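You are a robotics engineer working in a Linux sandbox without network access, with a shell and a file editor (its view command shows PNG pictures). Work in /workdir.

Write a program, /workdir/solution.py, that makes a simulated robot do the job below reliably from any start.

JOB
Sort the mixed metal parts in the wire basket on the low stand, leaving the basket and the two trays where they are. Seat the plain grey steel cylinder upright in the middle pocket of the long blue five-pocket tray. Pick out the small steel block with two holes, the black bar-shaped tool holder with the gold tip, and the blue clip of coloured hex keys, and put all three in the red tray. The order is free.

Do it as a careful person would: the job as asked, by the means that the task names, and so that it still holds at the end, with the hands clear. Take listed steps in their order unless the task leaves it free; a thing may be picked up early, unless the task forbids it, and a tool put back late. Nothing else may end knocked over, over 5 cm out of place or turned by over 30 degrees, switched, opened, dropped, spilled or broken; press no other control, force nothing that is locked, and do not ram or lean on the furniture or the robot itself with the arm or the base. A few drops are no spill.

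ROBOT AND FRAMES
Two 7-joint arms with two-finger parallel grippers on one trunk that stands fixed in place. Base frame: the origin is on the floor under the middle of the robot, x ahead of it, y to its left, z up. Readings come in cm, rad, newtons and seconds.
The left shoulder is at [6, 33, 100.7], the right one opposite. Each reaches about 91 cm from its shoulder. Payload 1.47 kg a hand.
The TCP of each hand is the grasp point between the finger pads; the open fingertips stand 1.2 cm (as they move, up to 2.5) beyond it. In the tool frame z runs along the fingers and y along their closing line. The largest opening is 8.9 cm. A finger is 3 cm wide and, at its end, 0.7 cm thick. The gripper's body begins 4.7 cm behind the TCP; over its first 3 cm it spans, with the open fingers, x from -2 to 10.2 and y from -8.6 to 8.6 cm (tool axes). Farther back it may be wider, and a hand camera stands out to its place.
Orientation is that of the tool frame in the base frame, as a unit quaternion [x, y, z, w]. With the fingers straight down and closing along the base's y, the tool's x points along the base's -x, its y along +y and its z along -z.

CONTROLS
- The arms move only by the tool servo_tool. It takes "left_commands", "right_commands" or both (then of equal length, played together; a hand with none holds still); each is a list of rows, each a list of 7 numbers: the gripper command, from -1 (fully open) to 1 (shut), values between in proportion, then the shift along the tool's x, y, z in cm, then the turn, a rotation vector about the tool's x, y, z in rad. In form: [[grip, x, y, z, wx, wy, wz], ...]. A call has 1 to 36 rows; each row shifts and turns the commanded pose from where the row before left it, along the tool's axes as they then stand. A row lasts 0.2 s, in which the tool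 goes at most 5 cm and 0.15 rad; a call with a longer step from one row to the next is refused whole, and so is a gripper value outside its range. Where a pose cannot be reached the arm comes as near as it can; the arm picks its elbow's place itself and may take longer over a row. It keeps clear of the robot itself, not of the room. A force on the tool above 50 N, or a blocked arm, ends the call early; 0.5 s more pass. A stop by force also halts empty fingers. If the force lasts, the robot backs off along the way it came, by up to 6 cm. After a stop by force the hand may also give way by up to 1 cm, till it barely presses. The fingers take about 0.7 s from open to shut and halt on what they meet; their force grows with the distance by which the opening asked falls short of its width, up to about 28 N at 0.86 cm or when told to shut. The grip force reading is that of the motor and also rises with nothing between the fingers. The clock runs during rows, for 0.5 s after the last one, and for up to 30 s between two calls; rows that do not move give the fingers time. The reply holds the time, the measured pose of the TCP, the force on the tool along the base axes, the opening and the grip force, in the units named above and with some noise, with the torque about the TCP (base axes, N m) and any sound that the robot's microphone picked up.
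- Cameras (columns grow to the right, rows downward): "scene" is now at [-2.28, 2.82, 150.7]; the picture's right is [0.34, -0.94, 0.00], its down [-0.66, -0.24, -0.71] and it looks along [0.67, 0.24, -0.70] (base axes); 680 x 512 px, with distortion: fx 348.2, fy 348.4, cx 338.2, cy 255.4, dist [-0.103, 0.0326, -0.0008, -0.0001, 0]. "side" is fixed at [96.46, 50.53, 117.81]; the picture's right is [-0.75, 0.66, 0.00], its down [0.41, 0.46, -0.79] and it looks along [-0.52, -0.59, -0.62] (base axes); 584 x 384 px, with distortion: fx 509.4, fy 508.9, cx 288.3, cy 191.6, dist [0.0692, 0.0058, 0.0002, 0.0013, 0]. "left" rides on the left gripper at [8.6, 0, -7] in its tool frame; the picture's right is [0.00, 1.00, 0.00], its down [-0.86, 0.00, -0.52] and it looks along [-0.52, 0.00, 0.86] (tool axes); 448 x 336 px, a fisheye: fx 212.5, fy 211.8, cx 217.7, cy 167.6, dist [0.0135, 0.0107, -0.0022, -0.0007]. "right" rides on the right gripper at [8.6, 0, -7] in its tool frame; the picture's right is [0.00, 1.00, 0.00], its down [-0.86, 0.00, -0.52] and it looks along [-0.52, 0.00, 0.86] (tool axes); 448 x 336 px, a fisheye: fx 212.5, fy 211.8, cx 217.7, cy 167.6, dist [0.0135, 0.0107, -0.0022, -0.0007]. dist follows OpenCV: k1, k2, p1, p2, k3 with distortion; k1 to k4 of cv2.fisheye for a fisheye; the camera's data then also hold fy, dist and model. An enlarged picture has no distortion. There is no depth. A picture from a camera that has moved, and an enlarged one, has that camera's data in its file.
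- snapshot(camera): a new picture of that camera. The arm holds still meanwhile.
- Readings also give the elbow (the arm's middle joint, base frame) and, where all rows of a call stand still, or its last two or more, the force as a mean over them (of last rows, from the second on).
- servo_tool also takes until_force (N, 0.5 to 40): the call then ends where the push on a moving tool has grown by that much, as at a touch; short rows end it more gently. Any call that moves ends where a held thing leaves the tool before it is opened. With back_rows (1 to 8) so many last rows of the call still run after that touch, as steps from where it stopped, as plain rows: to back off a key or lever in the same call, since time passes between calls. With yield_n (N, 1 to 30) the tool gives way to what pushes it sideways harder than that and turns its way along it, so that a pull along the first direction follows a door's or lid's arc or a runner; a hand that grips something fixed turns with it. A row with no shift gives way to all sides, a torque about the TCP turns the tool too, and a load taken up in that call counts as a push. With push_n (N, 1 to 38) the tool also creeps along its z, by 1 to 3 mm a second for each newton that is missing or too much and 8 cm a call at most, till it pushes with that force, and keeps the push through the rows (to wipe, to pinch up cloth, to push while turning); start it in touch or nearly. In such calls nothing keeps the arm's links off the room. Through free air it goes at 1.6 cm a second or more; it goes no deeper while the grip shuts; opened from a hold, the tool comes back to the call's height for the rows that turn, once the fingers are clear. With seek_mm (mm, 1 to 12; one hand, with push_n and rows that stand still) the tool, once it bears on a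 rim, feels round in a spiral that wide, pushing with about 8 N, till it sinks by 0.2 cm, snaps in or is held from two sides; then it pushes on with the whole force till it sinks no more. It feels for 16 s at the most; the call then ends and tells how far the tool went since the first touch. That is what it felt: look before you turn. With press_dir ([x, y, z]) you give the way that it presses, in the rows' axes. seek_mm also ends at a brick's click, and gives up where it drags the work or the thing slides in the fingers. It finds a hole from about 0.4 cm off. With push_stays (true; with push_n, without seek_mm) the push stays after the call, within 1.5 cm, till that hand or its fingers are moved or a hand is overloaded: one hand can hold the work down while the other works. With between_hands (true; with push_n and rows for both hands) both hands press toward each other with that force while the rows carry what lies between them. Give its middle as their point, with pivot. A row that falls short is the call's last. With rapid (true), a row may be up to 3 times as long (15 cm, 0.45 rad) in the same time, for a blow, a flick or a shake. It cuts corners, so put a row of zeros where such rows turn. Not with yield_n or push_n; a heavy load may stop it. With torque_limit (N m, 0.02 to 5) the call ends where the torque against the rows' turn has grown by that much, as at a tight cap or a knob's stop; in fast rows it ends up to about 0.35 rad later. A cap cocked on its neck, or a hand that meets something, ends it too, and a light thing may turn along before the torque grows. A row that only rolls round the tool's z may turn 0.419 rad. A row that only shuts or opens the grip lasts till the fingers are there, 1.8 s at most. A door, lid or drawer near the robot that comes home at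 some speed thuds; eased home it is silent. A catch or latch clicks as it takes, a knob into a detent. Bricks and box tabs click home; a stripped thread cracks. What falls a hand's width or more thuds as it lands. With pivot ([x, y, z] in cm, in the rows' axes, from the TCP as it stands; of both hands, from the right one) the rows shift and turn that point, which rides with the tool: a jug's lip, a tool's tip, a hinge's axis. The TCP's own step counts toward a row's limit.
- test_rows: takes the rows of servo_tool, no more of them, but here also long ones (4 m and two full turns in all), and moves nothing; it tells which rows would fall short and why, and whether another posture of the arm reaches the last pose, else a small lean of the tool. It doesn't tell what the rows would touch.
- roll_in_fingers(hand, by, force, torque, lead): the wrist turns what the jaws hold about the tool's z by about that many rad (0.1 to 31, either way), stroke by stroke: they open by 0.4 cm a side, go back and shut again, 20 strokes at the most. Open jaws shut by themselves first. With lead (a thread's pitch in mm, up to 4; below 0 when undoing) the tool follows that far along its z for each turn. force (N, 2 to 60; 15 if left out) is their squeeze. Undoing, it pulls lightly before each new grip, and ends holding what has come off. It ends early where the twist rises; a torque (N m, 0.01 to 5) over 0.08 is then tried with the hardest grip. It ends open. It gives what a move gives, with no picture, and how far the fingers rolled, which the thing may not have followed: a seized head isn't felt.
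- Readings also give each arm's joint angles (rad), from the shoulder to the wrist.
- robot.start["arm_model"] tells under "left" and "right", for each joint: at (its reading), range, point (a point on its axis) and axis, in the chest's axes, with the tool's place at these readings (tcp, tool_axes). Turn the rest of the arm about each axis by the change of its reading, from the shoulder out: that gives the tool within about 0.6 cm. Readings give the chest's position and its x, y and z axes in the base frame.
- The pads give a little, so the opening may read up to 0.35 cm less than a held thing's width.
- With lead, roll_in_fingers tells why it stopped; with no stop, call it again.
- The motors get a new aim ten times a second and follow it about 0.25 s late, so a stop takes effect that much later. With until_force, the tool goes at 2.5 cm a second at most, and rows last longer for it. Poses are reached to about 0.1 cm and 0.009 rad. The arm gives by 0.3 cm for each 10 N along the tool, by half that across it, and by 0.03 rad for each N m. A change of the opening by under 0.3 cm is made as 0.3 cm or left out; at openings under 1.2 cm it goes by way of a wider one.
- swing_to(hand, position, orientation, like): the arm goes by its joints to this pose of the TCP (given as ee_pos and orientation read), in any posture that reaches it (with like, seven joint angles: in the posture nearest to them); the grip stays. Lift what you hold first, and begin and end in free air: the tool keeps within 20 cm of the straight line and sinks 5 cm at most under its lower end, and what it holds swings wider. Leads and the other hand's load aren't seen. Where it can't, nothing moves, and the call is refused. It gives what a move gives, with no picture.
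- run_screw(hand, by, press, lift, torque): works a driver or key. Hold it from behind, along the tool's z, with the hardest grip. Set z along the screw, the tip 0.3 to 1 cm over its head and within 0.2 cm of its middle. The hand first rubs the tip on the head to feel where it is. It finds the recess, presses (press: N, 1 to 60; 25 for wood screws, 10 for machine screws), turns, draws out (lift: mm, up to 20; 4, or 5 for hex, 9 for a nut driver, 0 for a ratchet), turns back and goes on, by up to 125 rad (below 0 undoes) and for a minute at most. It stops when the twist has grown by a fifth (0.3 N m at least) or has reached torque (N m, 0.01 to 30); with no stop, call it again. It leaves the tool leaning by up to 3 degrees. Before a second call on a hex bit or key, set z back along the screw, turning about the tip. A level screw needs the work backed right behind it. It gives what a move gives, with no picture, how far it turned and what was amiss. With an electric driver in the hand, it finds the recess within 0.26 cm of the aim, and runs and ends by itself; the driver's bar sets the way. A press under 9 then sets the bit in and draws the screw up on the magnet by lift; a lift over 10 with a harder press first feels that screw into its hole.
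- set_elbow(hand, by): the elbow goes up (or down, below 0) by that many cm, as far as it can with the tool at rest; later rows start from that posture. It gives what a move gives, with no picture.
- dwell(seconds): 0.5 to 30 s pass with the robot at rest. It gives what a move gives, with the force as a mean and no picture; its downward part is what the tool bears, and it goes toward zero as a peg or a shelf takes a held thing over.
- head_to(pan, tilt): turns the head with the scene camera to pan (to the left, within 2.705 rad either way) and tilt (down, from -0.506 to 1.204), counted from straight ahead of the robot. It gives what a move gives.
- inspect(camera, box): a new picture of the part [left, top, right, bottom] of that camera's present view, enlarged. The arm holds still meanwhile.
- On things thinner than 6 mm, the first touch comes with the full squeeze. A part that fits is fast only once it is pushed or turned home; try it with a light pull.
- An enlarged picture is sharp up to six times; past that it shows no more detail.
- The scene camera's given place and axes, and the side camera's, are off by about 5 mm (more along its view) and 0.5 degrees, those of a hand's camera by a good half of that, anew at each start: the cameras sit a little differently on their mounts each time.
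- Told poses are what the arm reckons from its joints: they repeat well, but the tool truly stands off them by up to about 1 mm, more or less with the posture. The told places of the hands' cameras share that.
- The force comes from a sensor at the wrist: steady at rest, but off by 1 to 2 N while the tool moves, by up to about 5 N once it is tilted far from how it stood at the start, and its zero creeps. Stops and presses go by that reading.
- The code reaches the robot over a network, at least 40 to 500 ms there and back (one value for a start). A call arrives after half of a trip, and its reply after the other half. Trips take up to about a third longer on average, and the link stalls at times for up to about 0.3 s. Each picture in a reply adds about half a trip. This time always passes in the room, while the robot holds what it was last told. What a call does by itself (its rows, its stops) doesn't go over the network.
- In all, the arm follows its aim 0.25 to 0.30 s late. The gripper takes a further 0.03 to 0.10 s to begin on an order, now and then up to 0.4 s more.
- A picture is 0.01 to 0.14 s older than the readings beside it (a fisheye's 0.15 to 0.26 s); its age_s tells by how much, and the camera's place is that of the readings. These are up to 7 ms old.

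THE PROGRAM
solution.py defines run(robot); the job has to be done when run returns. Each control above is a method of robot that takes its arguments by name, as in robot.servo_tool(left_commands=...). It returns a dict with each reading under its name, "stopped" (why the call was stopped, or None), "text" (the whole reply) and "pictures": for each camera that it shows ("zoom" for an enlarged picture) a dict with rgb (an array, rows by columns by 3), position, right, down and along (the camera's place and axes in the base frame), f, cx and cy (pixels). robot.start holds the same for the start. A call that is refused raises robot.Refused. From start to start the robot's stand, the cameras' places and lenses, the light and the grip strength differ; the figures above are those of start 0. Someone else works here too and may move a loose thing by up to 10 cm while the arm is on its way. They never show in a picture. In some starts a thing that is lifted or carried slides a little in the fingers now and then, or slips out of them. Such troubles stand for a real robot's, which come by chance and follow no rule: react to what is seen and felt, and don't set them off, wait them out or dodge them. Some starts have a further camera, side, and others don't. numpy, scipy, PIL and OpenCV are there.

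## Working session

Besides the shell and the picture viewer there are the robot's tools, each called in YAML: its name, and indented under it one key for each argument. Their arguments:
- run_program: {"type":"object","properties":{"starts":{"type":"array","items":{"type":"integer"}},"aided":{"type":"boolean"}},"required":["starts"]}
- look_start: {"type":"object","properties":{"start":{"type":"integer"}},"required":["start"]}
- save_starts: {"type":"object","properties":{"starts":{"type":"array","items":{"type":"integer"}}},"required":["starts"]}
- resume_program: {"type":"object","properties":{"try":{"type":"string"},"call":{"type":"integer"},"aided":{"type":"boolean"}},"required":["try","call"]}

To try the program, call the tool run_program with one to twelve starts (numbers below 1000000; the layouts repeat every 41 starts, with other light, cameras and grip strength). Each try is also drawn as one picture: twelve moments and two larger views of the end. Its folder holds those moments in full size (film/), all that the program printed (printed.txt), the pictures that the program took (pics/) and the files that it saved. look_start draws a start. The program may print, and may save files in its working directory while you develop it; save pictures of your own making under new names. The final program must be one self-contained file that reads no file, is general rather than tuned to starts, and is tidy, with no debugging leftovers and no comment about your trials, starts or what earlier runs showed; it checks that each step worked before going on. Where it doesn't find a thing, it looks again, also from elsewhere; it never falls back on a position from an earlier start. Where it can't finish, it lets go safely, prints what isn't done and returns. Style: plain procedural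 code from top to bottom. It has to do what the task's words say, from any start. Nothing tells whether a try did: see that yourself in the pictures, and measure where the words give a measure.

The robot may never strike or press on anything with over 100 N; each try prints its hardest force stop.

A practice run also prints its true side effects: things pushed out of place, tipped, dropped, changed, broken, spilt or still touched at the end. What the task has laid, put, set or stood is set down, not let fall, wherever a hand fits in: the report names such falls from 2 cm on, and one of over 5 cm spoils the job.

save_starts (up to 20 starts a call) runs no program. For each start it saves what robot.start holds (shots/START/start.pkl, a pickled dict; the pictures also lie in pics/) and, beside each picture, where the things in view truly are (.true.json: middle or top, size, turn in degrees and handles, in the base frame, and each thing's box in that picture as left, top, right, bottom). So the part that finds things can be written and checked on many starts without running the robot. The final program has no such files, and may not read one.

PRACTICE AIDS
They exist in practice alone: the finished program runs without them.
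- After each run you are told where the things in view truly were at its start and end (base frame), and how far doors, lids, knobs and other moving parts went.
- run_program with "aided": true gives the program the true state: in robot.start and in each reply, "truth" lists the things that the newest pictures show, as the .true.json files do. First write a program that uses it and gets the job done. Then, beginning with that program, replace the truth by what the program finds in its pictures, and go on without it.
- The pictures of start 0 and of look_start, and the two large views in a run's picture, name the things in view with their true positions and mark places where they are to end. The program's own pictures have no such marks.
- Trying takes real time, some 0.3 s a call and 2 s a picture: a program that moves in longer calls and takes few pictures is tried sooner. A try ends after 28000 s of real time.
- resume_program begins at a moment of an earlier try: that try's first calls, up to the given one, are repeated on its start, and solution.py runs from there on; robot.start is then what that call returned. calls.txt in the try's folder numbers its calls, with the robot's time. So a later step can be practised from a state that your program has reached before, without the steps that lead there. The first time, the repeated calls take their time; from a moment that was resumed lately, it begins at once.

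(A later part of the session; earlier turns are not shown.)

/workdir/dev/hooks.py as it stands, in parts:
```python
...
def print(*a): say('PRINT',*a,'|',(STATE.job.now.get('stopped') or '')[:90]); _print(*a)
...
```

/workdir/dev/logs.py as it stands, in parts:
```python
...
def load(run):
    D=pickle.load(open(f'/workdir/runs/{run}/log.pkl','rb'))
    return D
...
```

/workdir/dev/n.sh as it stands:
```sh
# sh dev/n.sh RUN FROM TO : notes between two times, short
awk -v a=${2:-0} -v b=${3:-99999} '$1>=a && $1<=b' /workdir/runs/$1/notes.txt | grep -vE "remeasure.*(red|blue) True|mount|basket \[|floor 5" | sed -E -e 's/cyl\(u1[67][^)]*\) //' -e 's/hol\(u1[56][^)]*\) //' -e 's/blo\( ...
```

run_program:
  starts: [52,53,54,55,56,57,58,59,60,61,62,63]
  aided: true

```text
start 52: the program ran to its end; ended at 490 s after 216 calls; force stops 0; side effects: none; picture: runs/028_start52/film.png
truly, at the start (base frame, cm): steel blank middle [64.1, 17.2, 56.8], turned 135.0 degrees; blue tray third pocket top [71.5, -0.8, 54.2], turned -135.0 degrees; spare chuck jaw middle [59.9, -1.2, 54.7], turned 135.0 degrees; reject tray middle [78.5, -7.8, 55.8], turned -135.0 degrees; turning tool holder middle [58.6, 10.2, 55.0], turned 135.0 degrees; hex key set middle [69.8, 8.7, 55.2], turned 135.0 degrees; stand mat middle [68.3, 6.4, 52.7], its own corners [[106.3, 1.7, 53.1], [66.1, 41.2, 48.4], [33.3, 7.9, 47.6], [72.6, -31.3, 53.1]], 96% lying open; bright parts basket middle [70.5, -0.5, 64.1], turned 135.0 degrees; pocket tray middle [71.5, -0.8, 54.6], turned -135.0 degrees
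truly, at the end (base frame, cm): steel blank middle [71.5, -0.7, 57.2], turned 136.0 degrees; blue tray third pocket top [71.5, -0.7, 54.2], turned -135.0 degrees; spare chuck jaw middle [77.1, -12.9, 55.1], turned 136.0 degrees; reject tray middle [78.3, -7.5, 55.8], turned -134.0 degrees; turning tool holder middle [77.4, -9.0, 55.4], turned 137.0 degrees; hex key set middle [78.3, -4.0, 55.6], turned -134.0 degrees
All four parts are in their places.

start 53: the program ran to its end; ended at 514 s after 215 calls; force stops 0; side effects: none; picture: runs/028_start53/film.png
truly, at the start (base frame, cm): steel blank middle [60.6, 20.7, 56.8], turned 135.0 degrees; blue tray third pocket top [67.9, 2.7, 54.2], turned -135.0 degrees; spare chuck jaw middle [56.4, 2.3, 54.7], turned 135.0 degrees; reject tray middle [75.0, -4.2, 55.8], turned -135.0 degrees; turning tool holder middle [55.0, 13.7, 55.0], turned 135.0 degrees; hex key set middle [66.2, 12.3, 55.2], turned 135.0 degrees; stand mat middle [64.7, 9.9, 52.7], its own corners [[102.7, 5.3, 53.1], [62.6, 44.7, 48.4], [29.8, 11.5, 47.6], [69.1, -27.8, 53.1]], 96% lying open; bright parts basket middle [67.0, 3.1, 64.1], turned 135.0 degrees; pocket tray middle [67.9, 2.7, 54.6], turned -135.0 degrees
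truly, at the end (base frame, cm): steel blank middle [67.9, 2.8, 57.2], turned 137.0 degrees; blue tray third pocket top [67.9, 2.8, 54.2], turned -135.0 degrees; spare chuck jaw middle [73.4, -9.6, 55.1], turned 134.0 degrees; reject tray middle [74.9, -4.1, 55.8], turned -136.0 degrees; turning tool holder middle [73.9, -5.7, 55.4], turned 130.0 degrees; hex key set middle [75.2, -0.5, 55.6], turned 44.0 degrees
All four parts are in their places.

start 54: the program ran to its end; ended at 890 s after 317 calls; force stops 0; side effects: none; picture: runs/028_start54/film.png
truly, at the start (base frame, cm): steel blank middle [67.7, 13.7, 56.8], turned 135.0 degrees; blue tray third pocket top [75.0, -4.3, 54.2], turned -135.0 degrees; spare chuck jaw middle [63.4, -4.7, 54.7], turned 135.0 degrees; reject tray middle [82.0, -11.3, 55.8], turned -135.0 degrees; turning tool holder middle [62.1, 6.7, 55.0], turned 135.0 degrees; hex key set middle [73.3, 5.2, 55.2], turned 135.0 degrees; stand mat middle [71.8, 2.9, 52.7], its own corners [[109.8, -1.8, 53.1], [69.7, 37.7, 48.4], [36.8, 4.4, 47.6], [76.1, -34.9, 53.1]], 96% lying open; bright parts basket middle [74.0, -4.0, 64.1], turned 135.0 degrees; pocket tray middle [75.0, -4.3, 54.6], turned -135.0 degrees
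truly, at the end (base frame, cm): steel blank middle [75.1, -4.3, 57.2], turned 139.0 degrees; blue tray third pocket top [75.0, -4.3, 54.2], turned -135.0 degrees; spare chuck jaw middle [80.9, -17.2, 55.1], turned 136.0 degrees; reject tray middle [82.3, -11.6, 55.8], turned -134.0 degrees; turning tool holder middle [81.4, -13.4, 55.4], turned 132.0 degrees; hex key set middle [82.4, -8.1, 55.6], turned -134.0 degrees
All four parts are in their places.

start 55: the program ran to its end; ended at 669 s after 293 calls; force stops 0; side effects: none; picture: runs/028_start55/film.png
truly, at the start (base frame, cm): steel blank middle [67.7, 20.7, 56.8], turned 135.0 degrees; blue tray third pocket top [75.0, 2.7, 54.2], turned -135.0 degrees; spare chuck jaw middle [63.4, 2.3, 54.7], turned 135.0 degrees; reject tray middle [82.0, -4.2, 55.8], turned -135.0 degrees; turning tool holder middle [62.1, 13.7, 55.0], turned 135.0 degrees; hex key set middle [73.3, 12.3, 55.2], turned 135.0 degrees; bright parts basket middle [74.0, 3.1, 64.1], turned 135.0 degrees; pocket tray middle [75.0, 2.7, 54.6], turned -135.0 degrees
truly, at the end (base frame, cm): steel blank middle [75.0, 2.7, 57.2], turned 108.0 degrees; blue tray third pocket top [75.0, 2.8, 54.2], turned -135.0 degrees; spare chuck jaw middle [80.9, -9.7, 55.1], turned 136.0 degrees; reject tray middle [82.0, -4.3, 55.8], turned -134.0 degrees; turning tool holder middle [81.2, -5.9, 55.4], turned 132.0 degrees; hex key set middle [82.1, -0.8, 55.6], turned -134.0 degrees
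All four parts are in their places.

start 56: the program ran to its end; ended at 556 s after 247 calls; force stops 0; side effects: none; picture: runs/028_start56/film.png
truly, at the start (base frame, cm): steel blank middle [64.1, 17.2, 56.8], turned 135.0 degrees; blue tray third pocket top [71.5, -0.8, 54.2], turned -135.0 degrees; spare chuck jaw middle [59.9, -1.2, 54.7], turned 135.0 degrees; reject tray middle [78.5, -7.8, 55.8], turned -135.0 degrees; turning tool holder middle [58.6, 10.2, 55.0], turned 135.0 degrees; hex key set middle [69.8, 8.7, 55.2], turned 135.0 degrees; stand mat middle [68.3, 6.4, 52.7], its own corners [[106.3, 1.7, 53.1], [66.1, 41.2, 48.4], [33.3, 7.9, 47.6], [72.6, -31.3, 53.1]], 96% lying open; bright parts basket middle [70.5, -0.5, 64.1], turned 135.0 degrees; pocket tray middle [71.5, -0.8, 54.6], turned -135.0 degrees
truly, at the end (base frame, cm): steel blank middle [71.5, -0.8, 57.2], turned 136.0 degrees; blue tray third pocket top [71.5, -0.8, 54.2], turned -135.0 degrees; spare chuck jaw middle [77.2, -13.2, 55.1], turned 135.0 degrees; reject tray middle [78.6, -7.8, 55.8], turned -135.0 degrees; turning tool holder middle [77.7, -9.3, 55.4], turned 131.0 degrees; hex key set middle [78.8, -4.1, 55.6], turned -135.0 degrees
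All four parts are in their places.

start 57: the program ran to its end; ended at 522 s after 214 calls; force stops 0; side effects: none; picture: runs/028_start57/film.png
truly, at the start (base frame, cm): steel blank middle [60.6, 20.7, 56.8], turned 135.0 degrees; blue tray third pocket top [67.9, 2.7, 54.2], turned -135.0 degrees; spare chuck jaw middle [56.4, 2.3, 54.7], turned 135.0 degrees; reject tray middle [75.0, -4.2, 55.8], turned -135.0 degrees; turning tool holder middle [55.0, 13.7, 55.0], turned 135.0 degrees; hex key set middle [66.2, 12.3, 55.2], turned 135.0 degrees; bright parts basket middle [67.0, 3.1, 64.1], turned 135.0 degrees; pocket tray middle [67.9, 2.7, 54.6], turned -135.0 degrees; stand mat middle [64.7, 9.9, 52.7], its own corners [[102.7, 5.3, 53.1], [62.6, 44.7, 48.4], [29.8, 11.5, 47.6], [69.1, -27.8, 53.1]], 96% lying open
truly, at the end (base frame, cm): steel blank middle [67.9, 2.7, 57.2], turned 135.0 degrees; blue tray third pocket top [67.9, 2.8, 54.2], turned -135.0 degrees; spare chuck jaw middle [73.7, -9.7, 55.1], turned 135.0 degrees; reject tray middle [75.1, -4.3, 55.8], turned -135.0 degrees; turning tool holder middle [74.1, -5.8, 55.4], turned 135.0 degrees; hex key set middle [75.4, -0.6, 55.6], turned -135.0 degrees
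All four parts are in their places.

start 58: the program ran to its end; ended at 537 s after 237 calls; force stops 0; side effects: none; picture: runs/028_start58/film.png
truly, at the start (base frame, cm): steel blank middle [67.7, 13.7, 56.8], turned 135.0 degrees; blue tray third pocket top [75.0, -4.3, 54.2], turned -135.0 degrees; spare chuck jaw middle [63.4, -4.7, 54.7], turned 135.0 degrees; reject tray middle [82.0, -11.3, 55.8], turned -135.0 degrees; turning tool holder middle [62.1, 6.7, 55.0], turned 135.0 degrees; hex key set middle [73.3, 5.2, 55.2], turned 135.0 degrees; bright parts basket middle [74.0, -4.0, 64.1], turned 135.0 degrees; stand mat middle [71.8, 2.9, 52.7], its own corners [[109.8, -1.8, 53.1], [69.7, 37.7, 48.4], [36.8, 4.4, 47.6], [76.1, -34.9, 53.1]], 96% lying open; pocket tray middle [75.0, -4.3, 54.6], turned -135.0 degrees
truly, at the end (base frame, cm): steel blank middle [75.0, -4.4, 57.2], turned 136.0 degrees; blue tray third pocket top [75.0, -4.4, 54.2], turned -135.0 degrees; spare chuck jaw middle [80.7, -17.1, 55.1], turned 136.0 degrees; reject tray middle [82.1, -11.5, 55.8], turned -134.0 degrees; turning tool holder middle [81.2, -13.2, 55.4], turned 132.0 degrees; hex key set middle [82.2, -8.0, 55.6], turned -134.0 degrees
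All four parts are in their places.

start 59: the program ran to its end; ended at 6 s after 4 calls; force stops 0; side effects: none; picture: runs/028_start59/film.png
truly, at the start (base frame, cm): steel blank middle [67.7, 20.7, 56.8], turned 135.0 degrees; blue tray third pocket top [75.0, 2.7, 54.2], turned -135.0 degrees; spare chuck jaw middle [63.4, 2.3, 54.7], turned 135.0 degrees; reject tray middle [82.0, -4.2, 55.8], turned -135.0 degrees; turning tool holder middle [62.1, 13.7, 55.0], turned 135.0 degrees; hex key set middle [73.3, 12.3, 55.2], turned 135.0 degrees; stand mat middle [71.8, 9.9, 52.7], its own corners [[109.8, 5.3, 53.1], [69.7, 44.7, 48.4], [36.8, 11.5, 47.6], [76.1, -27.8, 53.1]], 96% lying open; bright parts basket middle [74.0, 3.1, 64.1], turned 135.0 degrees; pocket tray middle [75.0, 2.7, 54.6], turned -135.0 degrees
truly, at the end (base frame, cm): steel blank middle [67.7, 20.7, 56.8], turned 135.0 degrees; blue tray third pocket top [75.0, 2.7, 54.2], turned -135.0 degrees; spare chuck jaw middle [63.4, 2.3, 54.7], turned 135.0 degrees; reject tray middle [82.0, -4.2, 55.8], turned -135.0 degrees; turning tool holder middle [62.1, 13.7, 55.0], turned 135.0 degrees; hex key set middle [73.3, 12.3, 55.2], turned 135.0 degrees
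Trouble: it found no way there; nothing moved
Not in place: hex key clip, steel block, tool holder, steel cylinder

start 60: the program ran to its end; ended at 536 s after 245 calls; force stops 0; side effects: none; picture: runs/028_start60/film.png
truly, at the start (base frame, cm): steel blank middle [64.1, 17.2, 56.8], turned 135.0 degrees; blue tray third pocket top [71.5, -0.8, 54.2], turned -135.0 degrees; spare chuck jaw middle [59.9, -1.2, 54.7], turned 135.0 degrees; reject tray middle [78.5, -7.8, 55.8], turned -135.0 degrees; turning tool holder middle [58.6, 10.2, 55.0], turned 135.0 degrees; hex key set middle [69.8, 8.7, 55.2], turned 135.0 degrees; stand mat middle [68.3, 6.4, 52.7], its own corners [[106.3, 1.7, 53.1], [66.1, 41.2, 48.4], [33.3, 7.9, 47.6], [72.6, -31.3, 53.1]], 96% lying open; bright parts basket middle [70.5, -0.5, 64.1], turned 135.0 degrees; pocket tray middle [71.5, -0.8, 54.6], turned -135.0 degrees
truly, at the end (base frame, cm): steel blank middle [71.5, -0.8, 57.2], turned 136.0 degrees; blue tray third pocket top [71.5, -0.8, 54.2], turned -135.0 degrees; spare chuck jaw middle [77.1, -13.1, 55.1], turned 135.0 degrees; reject tray middle [78.5, -7.6, 55.8], turned -135.0 degrees; turning tool holder middle [77.6, -9.2, 55.4], turned 135.0 degrees; hex key set middle [78.6, -4.2, 55.6], turned -135.0 degrees
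All four parts are in their places.

start 61: the program ran to its end; ended at 569 s after 237 calls; force stops 0; side effects: none; picture: runs/028_start61/film.png
truly, at the start (base frame, cm): steel blank middle [60.6, 20.7, 56.8], turned 135.0 degrees; blue tray third pocket top [67.9, 2.7, 54.2], turned -135.0 degrees; spare chuck jaw middle [56.4, 2.3, 54.7], turned 135.0 degrees; reject tray middle [75.0, -4.2, 55.8], turned -135.0 degrees; turning tool holder middle [55.0, 13.7, 55.0], turned 135.0 degrees; hex key set middle [66.2, 12.3, 55.2], turned 135.0 degrees; bright parts basket middle [67.0, 3.1, 64.1], turned 135.0 degrees; pocket tray middle [67.9, 2.7, 54.6], turned -135.0 degrees; stand mat middle [64.7, 9.9, 52.7], its own corners [[102.7, 5.3, 53.1], [62.6, 44.7, 48.4], [29.8, 11.5, 47.6], [69.1, -27.8, 53.1]], 96% lying open
truly, at the end (base frame, cm): steel blank middle [68.0, 2.7, 57.2], turned 135.0 degrees; blue tray third pocket top [67.9, 2.7, 54.2], turned -135.0 degrees; spare chuck jaw middle [73.6, -9.7, 55.1], turned 135.0 degrees; reject tray middle [74.9, -4.2, 55.8], turned -135.0 degrees; turning tool holder middle [74.2, -5.9, 55.2], turned -50.0 degrees; hex key set middle [75.3, -0.5, 55.6], turned 45.0 degrees
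Trouble: the tool holder has slipped from the fingers
All four parts are in their places.

start 62: the program ran to its end; ended at 590 s after 236 calls; force stops 0; side effects: none; picture: runs/028_start62/film.png
truly, at the start (base frame, cm): steel blank middle [67.7, 13.7, 56.8], turned 135.0 degrees; blue tray third pocket top [75.0, -4.3, 54.2], turned -135.0 degrees; spare chuck jaw middle [63.4, -4.7, 54.7], turned 135.0 degrees; reject tray middle [82.0, -11.3, 55.8], turned -135.0 degrees; turning tool holder middle [62.1, 6.7, 55.0], turned 135.0 degrees; hex key set middle [73.3, 5.2, 55.2], turned 135.0 degrees; bright parts basket middle [74.0, -4.0, 64.1], turned 135.0 degrees; stand mat middle [71.8, 2.9, 52.7], its own corners [[109.8, -1.8, 53.1], [69.7, 37.7, 48.4], [36.8, 4.4, 47.6], [76.1, -34.9, 53.1]], 96% lying open; pocket tray middle [75.0, -4.3, 54.6], turned -135.0 degrees
truly, at the end (base frame, cm): steel blank middle [75.0, -4.4, 57.2], turned 136.0 degrees; blue tray third pocket top [75.0, -4.4, 54.2], turned -135.0 degrees; spare chuck jaw middle [81.1, -16.7, 55.1], turned 136.0 degrees; reject tray middle [82.1, -11.5, 55.8], turned -134.0 degrees; turning tool holder middle [81.3, -13.1, 55.4], turned 132.0 degrees; hex key set middle [82.3, -7.9, 55.6], turned -134.0 degrees
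All four parts are in their places.

start 63: the program ran to its end; ended at 765 s after 335 calls; force stops 0; side effects: none; picture: runs/028_start63/film.png
truly, at the start (base frame, cm): steel blank middle [67.7, 20.7, 56.8], turned 135.0 degrees; blue tray third pocket top [75.0, 2.7, 54.2], turned -135.0 degrees; spare chuck jaw middle [63.4, 2.3, 54.7], turned 135.0 degrees; reject tray middle [82.0, -4.2, 55.8], turned -135.0 degrees; turning tool holder middle [62.1, 13.7, 55.0], turned 135.0 degrees; hex key set middle [73.3, 12.3, 55.2], turned 135.0 degrees; bright parts basket middle [74.0, 3.1, 64.1], turned 135.0 degrees; pocket tray middle [75.0, 2.7, 54.6], turned -135.0 degrees; stand mat middle [71.8, 9.9, 52.7], its own corners [[109.8, 5.3, 53.1], [69.7, 44.7, 48.4], [36.8, 11.5, 47.6], [76.1, -27.8, 53.1]], 96% lying open
truly, at the end (base frame, cm): steel blank middle [75.0, 2.7, 57.2], turned 104.0 degrees; blue tray third pocket top [75.0, 2.7, 54.2], turned -135.0 degrees; spare chuck jaw middle [81.1, -9.8, 55.1], turned 136.0 degrees; reject tray middle [82.2, -4.4, 55.8], turned -134.0 degrees; turning tool holder middle [81.5, -6.0, 55.3], turned 132.0 degrees; hex key set middle [82.3, -0.9, 55.6], turned -134.0 degrees
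Trouble: the tool holder has slipped from the fingers
Trouble: the tool holder has slipped from the fingers
All four parts are in their places.
```

```bash
cd /workdir && export OMP_NUM_THREADS=1 && cat runs/028_start59/calls.txt | cut -c1-400; ls runs/028_start59; python3 - <<'E'
import pickle,glob,numpy as np
np.set_printoptions(precision=2,suppress=True,linewidth=220)
for r in sorted(glob.glob('runs/02[28]_*')):
    s=pickle.load(open(r+'/log.pkl','rb'))['start']
    print(r[-2:],*[ (np.round(s[h+'_ee_pos']).astype(int),np.array(s[h+'_joint angles'])) for h in('left','right')])
print(s['arm_model']['left']['range'],s['arm_model']['right']['range'])
s=pickle.load(open('runs/028_start59/log.pkl','rb'))['start']
print(s['text'][:1200])
E
sh dev/n.sh 028_start54 | grep -E "PLAN|SLIDE|views (8|12)|DRAG" | cut -c1-170
```

```text
1 1.3 s servo_tool
2 2.7 s servo_tool
3 5.5 s servo_tool
calls.txt
film
film.png
log.pkl
notes.txt
pics
printed.txt
solution.py
29 (array([33, 21, 82]), array([ 0.79, -0.34, -0.41,  2.83, -0.22,  0.64, -2.56])) (array([ 52, -20,  80]), array([-0.77,  0.61,  1.1 ,  2.15, -0.76,  0.84, -2.34]))
30 (array([54, 27, 80]), array([-0.85,  0.54,  1.02,  2.16, -0.66,  0.8 , -2.55])) (array([ 59, -24,  88]), array([-0.81,  0.66,  1.18,  1.86, -0.68,  1.1 , -2.52]))
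31 (array([59, 24, 80]), array([-0.43,  0.57,  0.66,  1.92, -0.47,  0.81, -2.66])) (array([ 61, -24,  85]), array([-0.75,  0.74,  1.11,  1.81, -0.75,  1.08, -2.5 ]))
32 (array([33, 22, 88]), array([ 0.79, -0.56, -0.4 ,  2.78, -0.27,  0.91, -2.52])) (array([ 37, -14,  85]), array([ 0.82, -0.17, -0.27,  2.59, -0.07,  0.72, -2.53]))
33 (array([57, 28, 82]), array([-0.56,  0.45,  0.7 ,  2.03, -0.4 ,  0.8 , -2.77])) (array([ 36, -15,  86]), array([ 1.03, -0.27, -0.51,  2.63, -0.19,  0.76, -2.46]))
34 (array([58, 28, 90]), array([-0.59,  0.3 ,  0.74,  1.96, -0.24,  0.97, -2.88])) (array([ 57, -19,  86]), array([-0.69,  0.64,  1.11,  1.91, -0.68,  1.03, -2.42]))
35 (array([55, 33, 86]), array([ 0.31,  0.74, -0.54,  1.39, -2.75, -1.11, -0.28])) (array([ 55, -18,  90]), array([-0.79,  0.55,  1.24,  1.95, -0.59,  1.08, -2.44]))
36 (array([57, 27, 80]), array([-0.83,  0.67,  1.03,  2.01, -0.75,  0.9 , -2.53])) (array([ 51, -16,  83]), array([-0.68,  0.49,  1.09,  2.14, -0.59,  0.85, -2.37]))
37 (array([51, 24, 79]), array([-0.74,  0.44,  0.94,  2.26, -0.57,  0.69, -2.53])) (array([ 59, -24,  85]), array([-0.7 ,  0.61,  0.99,  1.88, -0.61,  0.99, -2.57]))
38 (array([59, 24, 87]), array([-0.48,  0.44,  0.72,  1.88, -0.35,  0.95, -2.74])) (array([ 51, -15,  87]), array([-0.47,  0.27,  0.89,  2.11, -0.28,  0.87, -2.56]))
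39 (array([59, 25, 81]), array([-0.47,  0.54,  0.67,  1.95, -0.45,  0.81, -2.69])) (array([ 51, -20,  84]), array([-0.93,  0.53,  1.28,  2.19, -0.67,  0.9 , -2.38]))
40 (array([34, 20, 86]), array([ 0.79, -0.41, -0.37,  2.77, -0.21,  0.77, -2.54])) (array([ 65, -16,  80]), array([-0.28,  0.82,  0.73,  1.58, -0.62,  0.99, -2.5 ]))
52 (array([57, 29, 84]), array([-0.58,  0.4 ,  0.71,  2.02, -0.34,  0.85, -2.81])) (array([ 36, -16,  87]), array([ 1.05, -0.31, -0.54,  2.63, -0.22,  0.79, -2.45]))
53 (array([58, 28, 83]), array([-0.55,  0.44,  0.7 ,  2.  , -0.38,  0.83, -2.77])) (array([ 54, -18,  86]), array([-0.69,  0.47,  1.07,  2.06, -0.52,  0.92, -2.47]))
54 (array([59, 25, 80]), array([-0.46,  0.55,  0.67,  1.94, -0.46,  0.81, -2.68])) (array([ 37, -12,  89]), array([ 0.83, -0.2 , -0.23,  2.48, -0.06,  0.85, -2.5 ]))
55 (array([52, 34, 90]), array([-1.4 ,  0.97,  1.68,  2.1 , -1.  ,  1.36, -2.46])) (array([ 50, -14,  87]), array([-0.38,  0.21,  0.81,  2.16, -0.21,  0.84, -2.58]))
56 (array([59, 26, 85]), array([-0.52,  0.43,  0.71,  1.94, -0.36,  0.89, -2.76])) (array([ 37, -13,  90]), array([ 0.93, -0.28, -0.36,  2.52, -0.12,  0.89, -2.48]))
57 (array([34, 20, 85]), array([ 0.79, -0.39, -0.37,  2.76, -0.2 ,  0.76, -2.54])) (array([ 47, -15,  84]), array([-0.7 ,  0.28,  1.12,  2.28, -0.36,  0.77, -2.48]))
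58 (array([60, 25, 85]), array([-0.28,  0.42,  0.48,  1.9 , -0.25,  0.87, -2.82])) (array([ 57, -30,  84]), array([-0.98,  0.69,  1.18,  1.98, -0.78,  1.01, -2.56]))
59 (array([59, 26, 87]), array([-0.7 ,  0.49,  0.93,  1.92, -0.47,  0.97, -2.69])) (array([ 37, -13,  89]), array([ 0.95, -0.24, -0.37,  2.52, -0.12,  0.85, -2.48]))
60 (array([59, 26, 83]), array([-0.51,  0.48,  0.7 ,  1.96, -0.41,  0.85, -2.73])) (array([ 58, -27,  84]), array([-0.83,  0.64,  1.08,  1.95, -0.68,  0.98, -2.57]))
61 (array([57, 29, 88]), array([-0.59,  0.32,  0.72,  1.99, -0.27,  0.92, -2.87])) (array([ 54, -11,  88]), array([-0.1 ,  0.34,  0.58,  1.92, -0.23,  0.95, -2.55]))
62 (array([54, 26, 79]), array([-0.79,  0.59,  0.99,  2.12, -0.7 ,  0.81, -2.5 ])) (array([ 53, -18,  86]), array([-0.84,  0.55,  1.24,  2.1 , -0.65,  0.96, -2.38]))
63 (array([32, 22, 81]), array([ 0.79, -0.36, -0.47,  2.89, -0.29,  0.59, -2.55])) (array([ 52, -16,  81]), array([-0.31,  0.4 ,  0.68,  2.13, -0.37,  0.73, -2.53]))
[[-3.05433, 3.05433], [-2.02458, 2.05949], [-3.05433, 3.05433], [-0.05236, 3.15905], [-3.05433, 3.05433], [-1.65806, 3.10669], [-3.05433, 3.05433]] [[-3.05433, 3.05433], [-2.02458, 2.05949], [-3.05433, 3.05433], [-0.05236, 3.15905], [-3.05433, 3.05433], [-1.65806, 3.10669], [-3.05433, 3.05433]]
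time: 0.0
left_ee_pos: [58.69, 26.42, 86.7]
left_orientation: [0.0, 1.0, 0.0, 0.0]
left_force: [0.0, 0.0, 0.0]
left_ft_torque: [0.0, 0.0, 0.0]
left_width: 8.88
left_gripper_force: 0.1
left_joint angles: [-0.702, 0.489, 0.929, 1.92, -0.475, 0.967, -2.693]
left_elbow: [21.3, 40.51, 125.11]
right_ee_pos: [36.92, -12.96, 88.68]
right_orientation: [0.0, 1.0, 0.0, 0.0]
right_force: [0.0, 0.0, 0.0]
right_ft_torque: [0.0, 0.0, 0.0]
right_width: 8.88
right_gripper_force: 0.0
right_joint angles: [0.949, -0.243, -0.372, 2.525, -0.117, 0.846, -2.477]
right_elbow: [6.19, -36.01, 130.3]
chest position: [0.0, 0.0, 100.71]
chest axes: [[1.0, 0.0, 0.0], [0.0, 1.0, 0.0], [0.0, 0.0, 1.0]]
head pan, tilt: [0.12, 0.695]
 108.2 survey #20 views 12 | cyl 0.58 **[ 0.3 -0.17 -0.07] a0 t0/0 | key 0.62 **[ 0.33 -0.2 -0.07] a-0 t0/0 
 200.6 survey #32 views 12 | key 0.62 **[ 0.32 -0.18 -0.05] a-0 t0/0 
 200.6 PLAN keys left relay cost 0.48 pick (u7.8 v5.9 z3.6 az-45 t15) place (u8.8 v5.4 z3.6 az15 t15) drop 0.0 3s
 339.9 survey #47 views 12 | cyl 0.58 **[ 0.3 -0.19 -0.05] a0 t0/0 
 339.9 PLAN keys right final cost -0.06 pick (u10.5 v1.9 z3.7 az15 t35) place (u-10.4 v-1.7 z4.1 az45 t35) drop 0.0 3s
 472.4 survey #63 views 12 
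 472.4 SLIDE keys ('right', '(u-9.1 v-1.0 z3.6 az45 t35)', '6.7>3.9')
 526.0 PLAN block right relay cost 0.54 pick (u7.2 v-7.8 z3.3 az45 t0) place (u7.0 v-4.3 z3.3 az45 t-0) drop 0.0 2s
 625.1 survey #83 views 12 | cyl 0.57 **[ 0.36 -0.12 -0.05] a0 t0/0 
 625.1 PLAN block right final cost 0.07 pick (u6.9 v-5.4 z3.2 az44 t19) place (u-11.5 v-5.6 z3.6 az39 t19) drop 0.0 1s
 704.7 SLIDE block ('right', '(u-8.5 v-5.6 z3.6 az44 t19)', '0.0>0.0')
 748.2 PLAN holder right final cost 2.58 pick (u16.1 v-5.7 z3.3 az45 t27) place (u-11.6 v-5.6 z5.5 az42 t17) drop 0.0 7s
 812.9 PLAN cylinder right final cost 0.68 pick (u17.1 v7.9 z5.2 az45 t31) place (u-0.9 v0.3 z5.6 az47 t31) drop 0.0 2s
```

View /workdir/runs/028_start59/film.png

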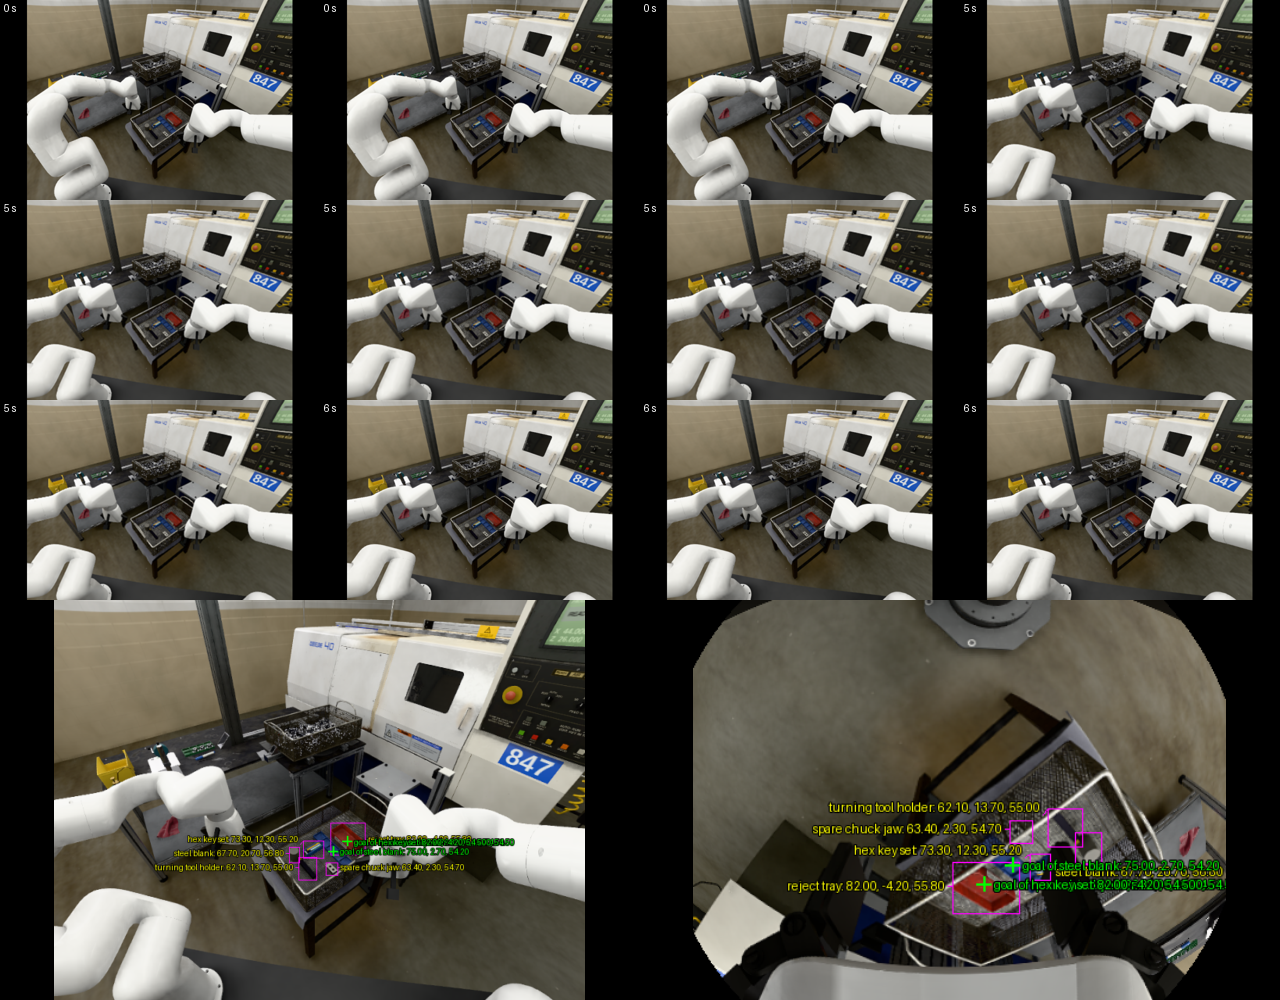

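```bash
cd /workdir && cat > solution.py <<'E'
import numpy as np
from scipy.spatial.transform import Rotation
np.set_printoptions(precision=2,suppress=True,linewidth=200)
def run(robot):
    def show(t,r): print(t,np.array(r['left_joint angles']),r['left_elbow'],r['left_ee_pos'],r['left_orientation'],r.get('stopped'))
    show('start',robot.start)
    def swing(t,**k):
        try: r=robot.swing_to(hand='left',**k); show(t,r); return True
        except robot.Refused as e: print(t,'refused',e); return False
    goal=dict(position=[42,33,92],orientation=[1,0,0,0],like=[0.0, -0.3, 0.0, 2.4, 0.0, 0.8, 0.0])
    swing('plain',**goal)
    for i in range(3):
        try:
            r=robot.set_elbow(hand='left',by=30); show('elbow',r); print(r['text'][:150])
        except robot.Refused as e: print('elbow refused',e)
        if swing('after elbow',**goal): break
E
```

```text
(no output)
```

resume_program:
  try: "028_start59"
  call: 3

```text
start 59: the program ran to its end; ended at 12 s after 3 calls; force stops 0; side effects: none; picture: runs/029_start59/film.png
truly, at the start (base frame, cm): steel blank middle [67.7, 20.7, 56.8], turned 135.0 degrees; blue tray third pocket top [75.0, 2.7, 54.2], turned -135.0 degrees; spare chuck jaw middle [63.4, 2.3, 54.7], turned 135.0 degrees; reject tray middle [82.0, -4.2, 55.8], turned -135.0 degrees; turning tool holder middle [62.1, 13.7, 55.0], turned 135.0 degrees; hex key set middle [73.3, 12.3, 55.2], turned 135.0 degrees; stand mat middle [71.8, 9.9, 52.7], its own corners [[109.8, 5.3, 53.1], [69.7, 44.7, 48.4], [36.8, 11.5, 47.6], [76.1, -27.8, 53.1]], 96% lying open; bright parts basket middle [74.0, 3.1, 64.1], turned 135.0 degrees; pocket tray middle [75.0, 2.7, 54.6], turned -135.0 degrees
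truly, at the end (base frame, cm): steel blank middle [67.7, 20.7, 56.8], turned 135.0 degrees; blue tray third pocket top [75.0, 2.7, 54.2], turned -135.0 degrees; spare chuck jaw middle [63.4, 2.3, 54.7], turned 135.0 degrees; reject tray middle [82.0, -4.2, 55.8], turned -135.0 degrees; turning tool holder middle [62.1, 13.7, 55.0], turned 135.0 degrees; hex key set middle [73.3, 12.3, 55.2], turned 135.0 degrees
start [-1.79  0.92  2.    2.43 -0.84  1.32 -2.45] [5.9, 55.49, 120.22] [42.0, 33.0, 92.01] [0.0, 1.0, 0.0, 0.001] None
plain refused it found no way there; nothing moved
elbow [-2.66  0.35  2.68  2.5  -0.19  0.97 -2.99] [2.1, 37.7, 129.8] [42.03, 32.98, 92.06] [0.001, 1.0, 0.0, 0.0] None
time: 7.5
left_ee_pos: [42.03, 32.98, 92.06]
left_orientation: [0.001, 1.0, 0.0, 0.0]
left_force: [-0.2, 0.0, 0.2]
left_ft_torque: [0.01, -0.03, -0.01
after elbow [ 0.   -0.31 -0.    2.5  -0.    0.95 -0.  ] [2.01, 33.0, 130.21] [42.0, 33.05, 91.94] [1.0, -0.002, 0.0, -0.001] None
```

```bash
cd /workdir; ls shots | tr '\n' ' '
```

```text
0 1 10 11 12 13 14 15 16 17 18 19 2 20 21 22 23 24 25 26 27 28 29 3 4 5 6 7 8 9 
```

save_starts:
  starts: [100,101,102,103,104,105,106,107,108,109,110,111,112,113,114,115,116,117,118,119]

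```text
shots/100: start.pkl, pics/000_scene.true.json, pics/000_right.true.json, pics/000_left.true.json, pics/000_side.true.json
shots/101: start.pkl, pics/000_scene.true.json, pics/000_right.true.json, pics/000_left.true.json, pics/000_side.true.json
shots/102: start.pkl, pics/000_scene.true.json, pics/000_right.true.json, pics/000_left.true.json, pics/000_side.true.json
shots/103: start.pkl, pics/000_scene.true.json, pics/000_right.true.json, pics/000_left.true.json, pics/000_side.true.json
shots/104: start.pkl, pics/000_scene.true.json, pics/000_right.true.json, pics/000_left.true.json, pics/000_side.true.json
shots/105: start.pkl, pics/000_scene.true.json, pics/000_right.true.json, pics/000_left.true.json, pics/000_side.true.json
shots/106: start.pkl, pics/000_scene.true.json, pics/000_right.true.json, pics/000_left.true.json, pics/000_side.true.json
shots/107: start.pkl, pics/000_scene.true.json, pics/000_right.true.json, pics/000_left.true.json, pics/000_side.true.json
shots/108: start.pkl, pics/000_scene.true.json, pics/000_right.true.json, pics/000_left.true.json, pics/000_side.true.json
shots/109: start.pkl, pics/000_scene.true.json, pics/000_right.true.json, pics/000_left.true.json, pics/000_side.true.json
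shots/110: start.pkl, pics/000_scene.true.json, pics/000_right.true.json, pics/000_left.true.json, pics/000_side.true.json
shots/111: start.pkl, pics/000_scene.true.json, pics/000_right.true.json, pics/000_left.true.json, pics/000_side.true.json
shots/112: start.pkl, pics/000_scene.true.json, pics/000_right.true.json, pics/000_left.true.json, pics/000_side.true.json
shots/113: start.pkl, pics/000_scene.true.json, pics/000_right.true.json, pics/000_left.true.json, pics/000_side.true.json
shots/114: start.pkl, pics/000_scene.true.json, pics/000_right.true.json, pics/000_left.true.json, pics/000_side.true.json
shots/115: start.pkl, pics/000_scene.true.json, pics/000_right.true.json, pics/000_left.true.json, pics/000_side.true.json
shots/116: start.pkl, pics/000_scene.true.json, pics/000_right.true.json, pics/000_left.true.json, pics/000_side.true.json
shots/117: start.pkl, pics/000_scene.true.json, pics/000_right.true.json, pics/000_left.true.json, pics/000_side.true.json
shots/118: start.pkl, pics/000_scene.true.json, pics/000_right.true.json, pics/000_left.true.json, pics/000_side.true.json
shots/119: start.pkl, pics/000_scene.true.json, pics/000_right.true.json, pics/000_left.true.json, pics/000_side.true.json
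```

save_starts:
  starts: [120,121,122,123,124,125,126,127,128,129,130,131,132,133,134,135,136,137,138,139]

```text
shots/120: start.pkl, pics/000_scene.true.json, pics/000_right.true.json, pics/000_left.true.json, pics/000_side.true.json
shots/121: start.pkl, pics/000_scene.true.json, pics/000_right.true.json, pics/000_left.true.json, pics/000_side.true.json
shots/122: start.pkl, pics/000_scene.true.json, pics/000_right.true.json, pics/000_left.true.json, pics/000_side.true.json
shots/123: start.pkl, pics/000_scene.true.json, pics/000_right.true.json, pics/000_left.true.json, pics/000_side.true.json
shots/124: start.pkl, pics/000_scene.true.json, pics/000_right.true.json, pics/000_left.true.json, pics/000_side.true.json
shots/125: start.pkl, pics/000_scene.true.json, pics/000_right.true.json, pics/000_left.true.json, pics/000_side.true.json
shots/126: start.pkl, pics/000_scene.true.json, pics/000_right.true.json, pics/000_left.true.json, pics/000_side.true.json
shots/127: start.pkl, pics/000_scene.true.json, pics/000_right.true.json, pics/000_left.true.json, pics/000_side.true.json
shots/128: start.pkl, pics/000_scene.true.json, pics/000_right.true.json, pics/000_left.true.json, pics/000_side.true.json
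shots/129: start.pkl, pics/000_scene.true.json, pics/000_right.true.json, pics/000_left.true.json, pics/000_side.true.json
shots/130: start.pkl, pics/000_scene.true.json, pics/000_right.true.json, pics/000_left.true.json, pics/000_side.true.json
shots/131: start.pkl, pics/000_scene.true.json, pics/000_right.true.json, pics/000_left.true.json, pics/000_side.true.json
shots/132: start.pkl, pics/000_scene.true.json, pics/000_right.true.json, pics/000_left.true.json, pics/000_side.true.json
shots/133: start.pkl, pics/000_scene.true.json, pics/000_right.true.json, pics/000_left.true.json, pics/000_side.true.json
shots/134: start.pkl, pics/000_scene.true.json, pics/000_right.true.json, pics/000_left.true.json, pics/000_side.true.json
shots/135: start.pkl, pics/000_scene.true.json, pics/000_right.true.json, pics/000_left.true.json, pics/000_side.true.json
shots/136: start.pkl, pics/000_scene.true.json, pics/000_right.true.json, pics/000_left.true.json, pics/000_side.true.json
shots/137: start.pkl, pics/000_scene.true.json, pics/000_right.true.json, pics/000_left.true.json, pics/000_side.true.json
shots/138: start.pkl, pics/000_scene.true.json, pics/000_right.true.json, pics/000_left.true.json, pics/000_side.true.json
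shots/139: start.pkl, pics/000_scene.true.json, pics/000_right.true.json, pics/000_left.true.json, pics/000_side.true.json
```

save_starts:
  starts: [140,141,142,143,144,145,146,147,148,149,150,151,152,153,154,155,156,157,158,159]

```text
shots/140: start.pkl, pics/000_scene.true.json, pics/000_right.true.json, pics/000_left.true.json, pics/000_side.true.json
shots/141: start.pkl, pics/000_scene.true.json, pics/000_right.true.json, pics/000_left.true.json, pics/000_side.true.json
shots/142: start.pkl, pics/000_scene.true.json, pics/000_right.true.json, pics/000_left.true.json, pics/000_side.true.json
shots/143: start.pkl, pics/000_scene.true.json, pics/000_right.true.json, pics/000_left.true.json, pics/000_side.true.json
shots/144: start.pkl, pics/000_scene.true.json, pics/000_right.true.json, pics/000_left.true.json, pics/000_side.true.json
shots/145: start.pkl, pics/000_scene.true.json, pics/000_right.true.json, pics/000_left.true.json, pics/000_side.true.json
shots/146: start.pkl, pics/000_scene.true.json, pics/000_right.true.json, pics/000_left.true.json, pics/000_side.true.json
shots/147: start.pkl, pics/000_scene.true.json, pics/000_right.true.json, pics/000_left.true.json, pics/000_side.true.json
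shots/148: start.pkl, pics/000_scene.true.json, pics/000_right.true.json, pics/000_left.true.json, pics/000_side.true.json
shots/149: start.pkl, pics/000_scene.true.json, pics/000_right.true.json, pics/000_left.true.json, pics/000_side.true.json
shots/150: start.pkl, pics/000_scene.true.json, pics/000_right.true.json, pics/000_left.true.json, pics/000_side.true.json
shots/151: start.pkl, pics/000_scene.true.json, pics/000_right.true.json, pics/000_left.true.json, pics/000_side.true.json
shots/152: start.pkl, pics/000_scene.true.json, pics/000_right.true.json, pics/000_left.true.json, pics/000_side.true.json
shots/153: start.pkl, pics/000_scene.true.json, pics/000_right.true.json, pics/000_left.true.json, pics/000_side.true.json
shots/154: start.pkl, pics/000_scene.true.json, pics/000_right.true.json, pics/000_left.true.json, pics/000_side.true.json
shots/155: start.pkl, pics/000_scene.true.json, pics/000_right.true.json, pics/000_left.true.json, pics/000_side.true.json
shots/156: start.pkl, pics/000_scene.true.json, pics/000_right.true.json, pics/000_left.true.json, pics/000_side.true.json
shots/157: start.pkl, pics/000_scene.true.json, pics/000_right.true.json, pics/000_left.true.json, pics/000_side.true.json
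shots/158: start.pkl, pics/000_scene.true.json, pics/000_right.true.json, pics/000_left.true.json, pics/000_side.true.json
shots/159: start.pkl, pics/000_scene.true.json, pics/000_right.true.json, pics/000_left.true.json, pics/000_side.true.json
```

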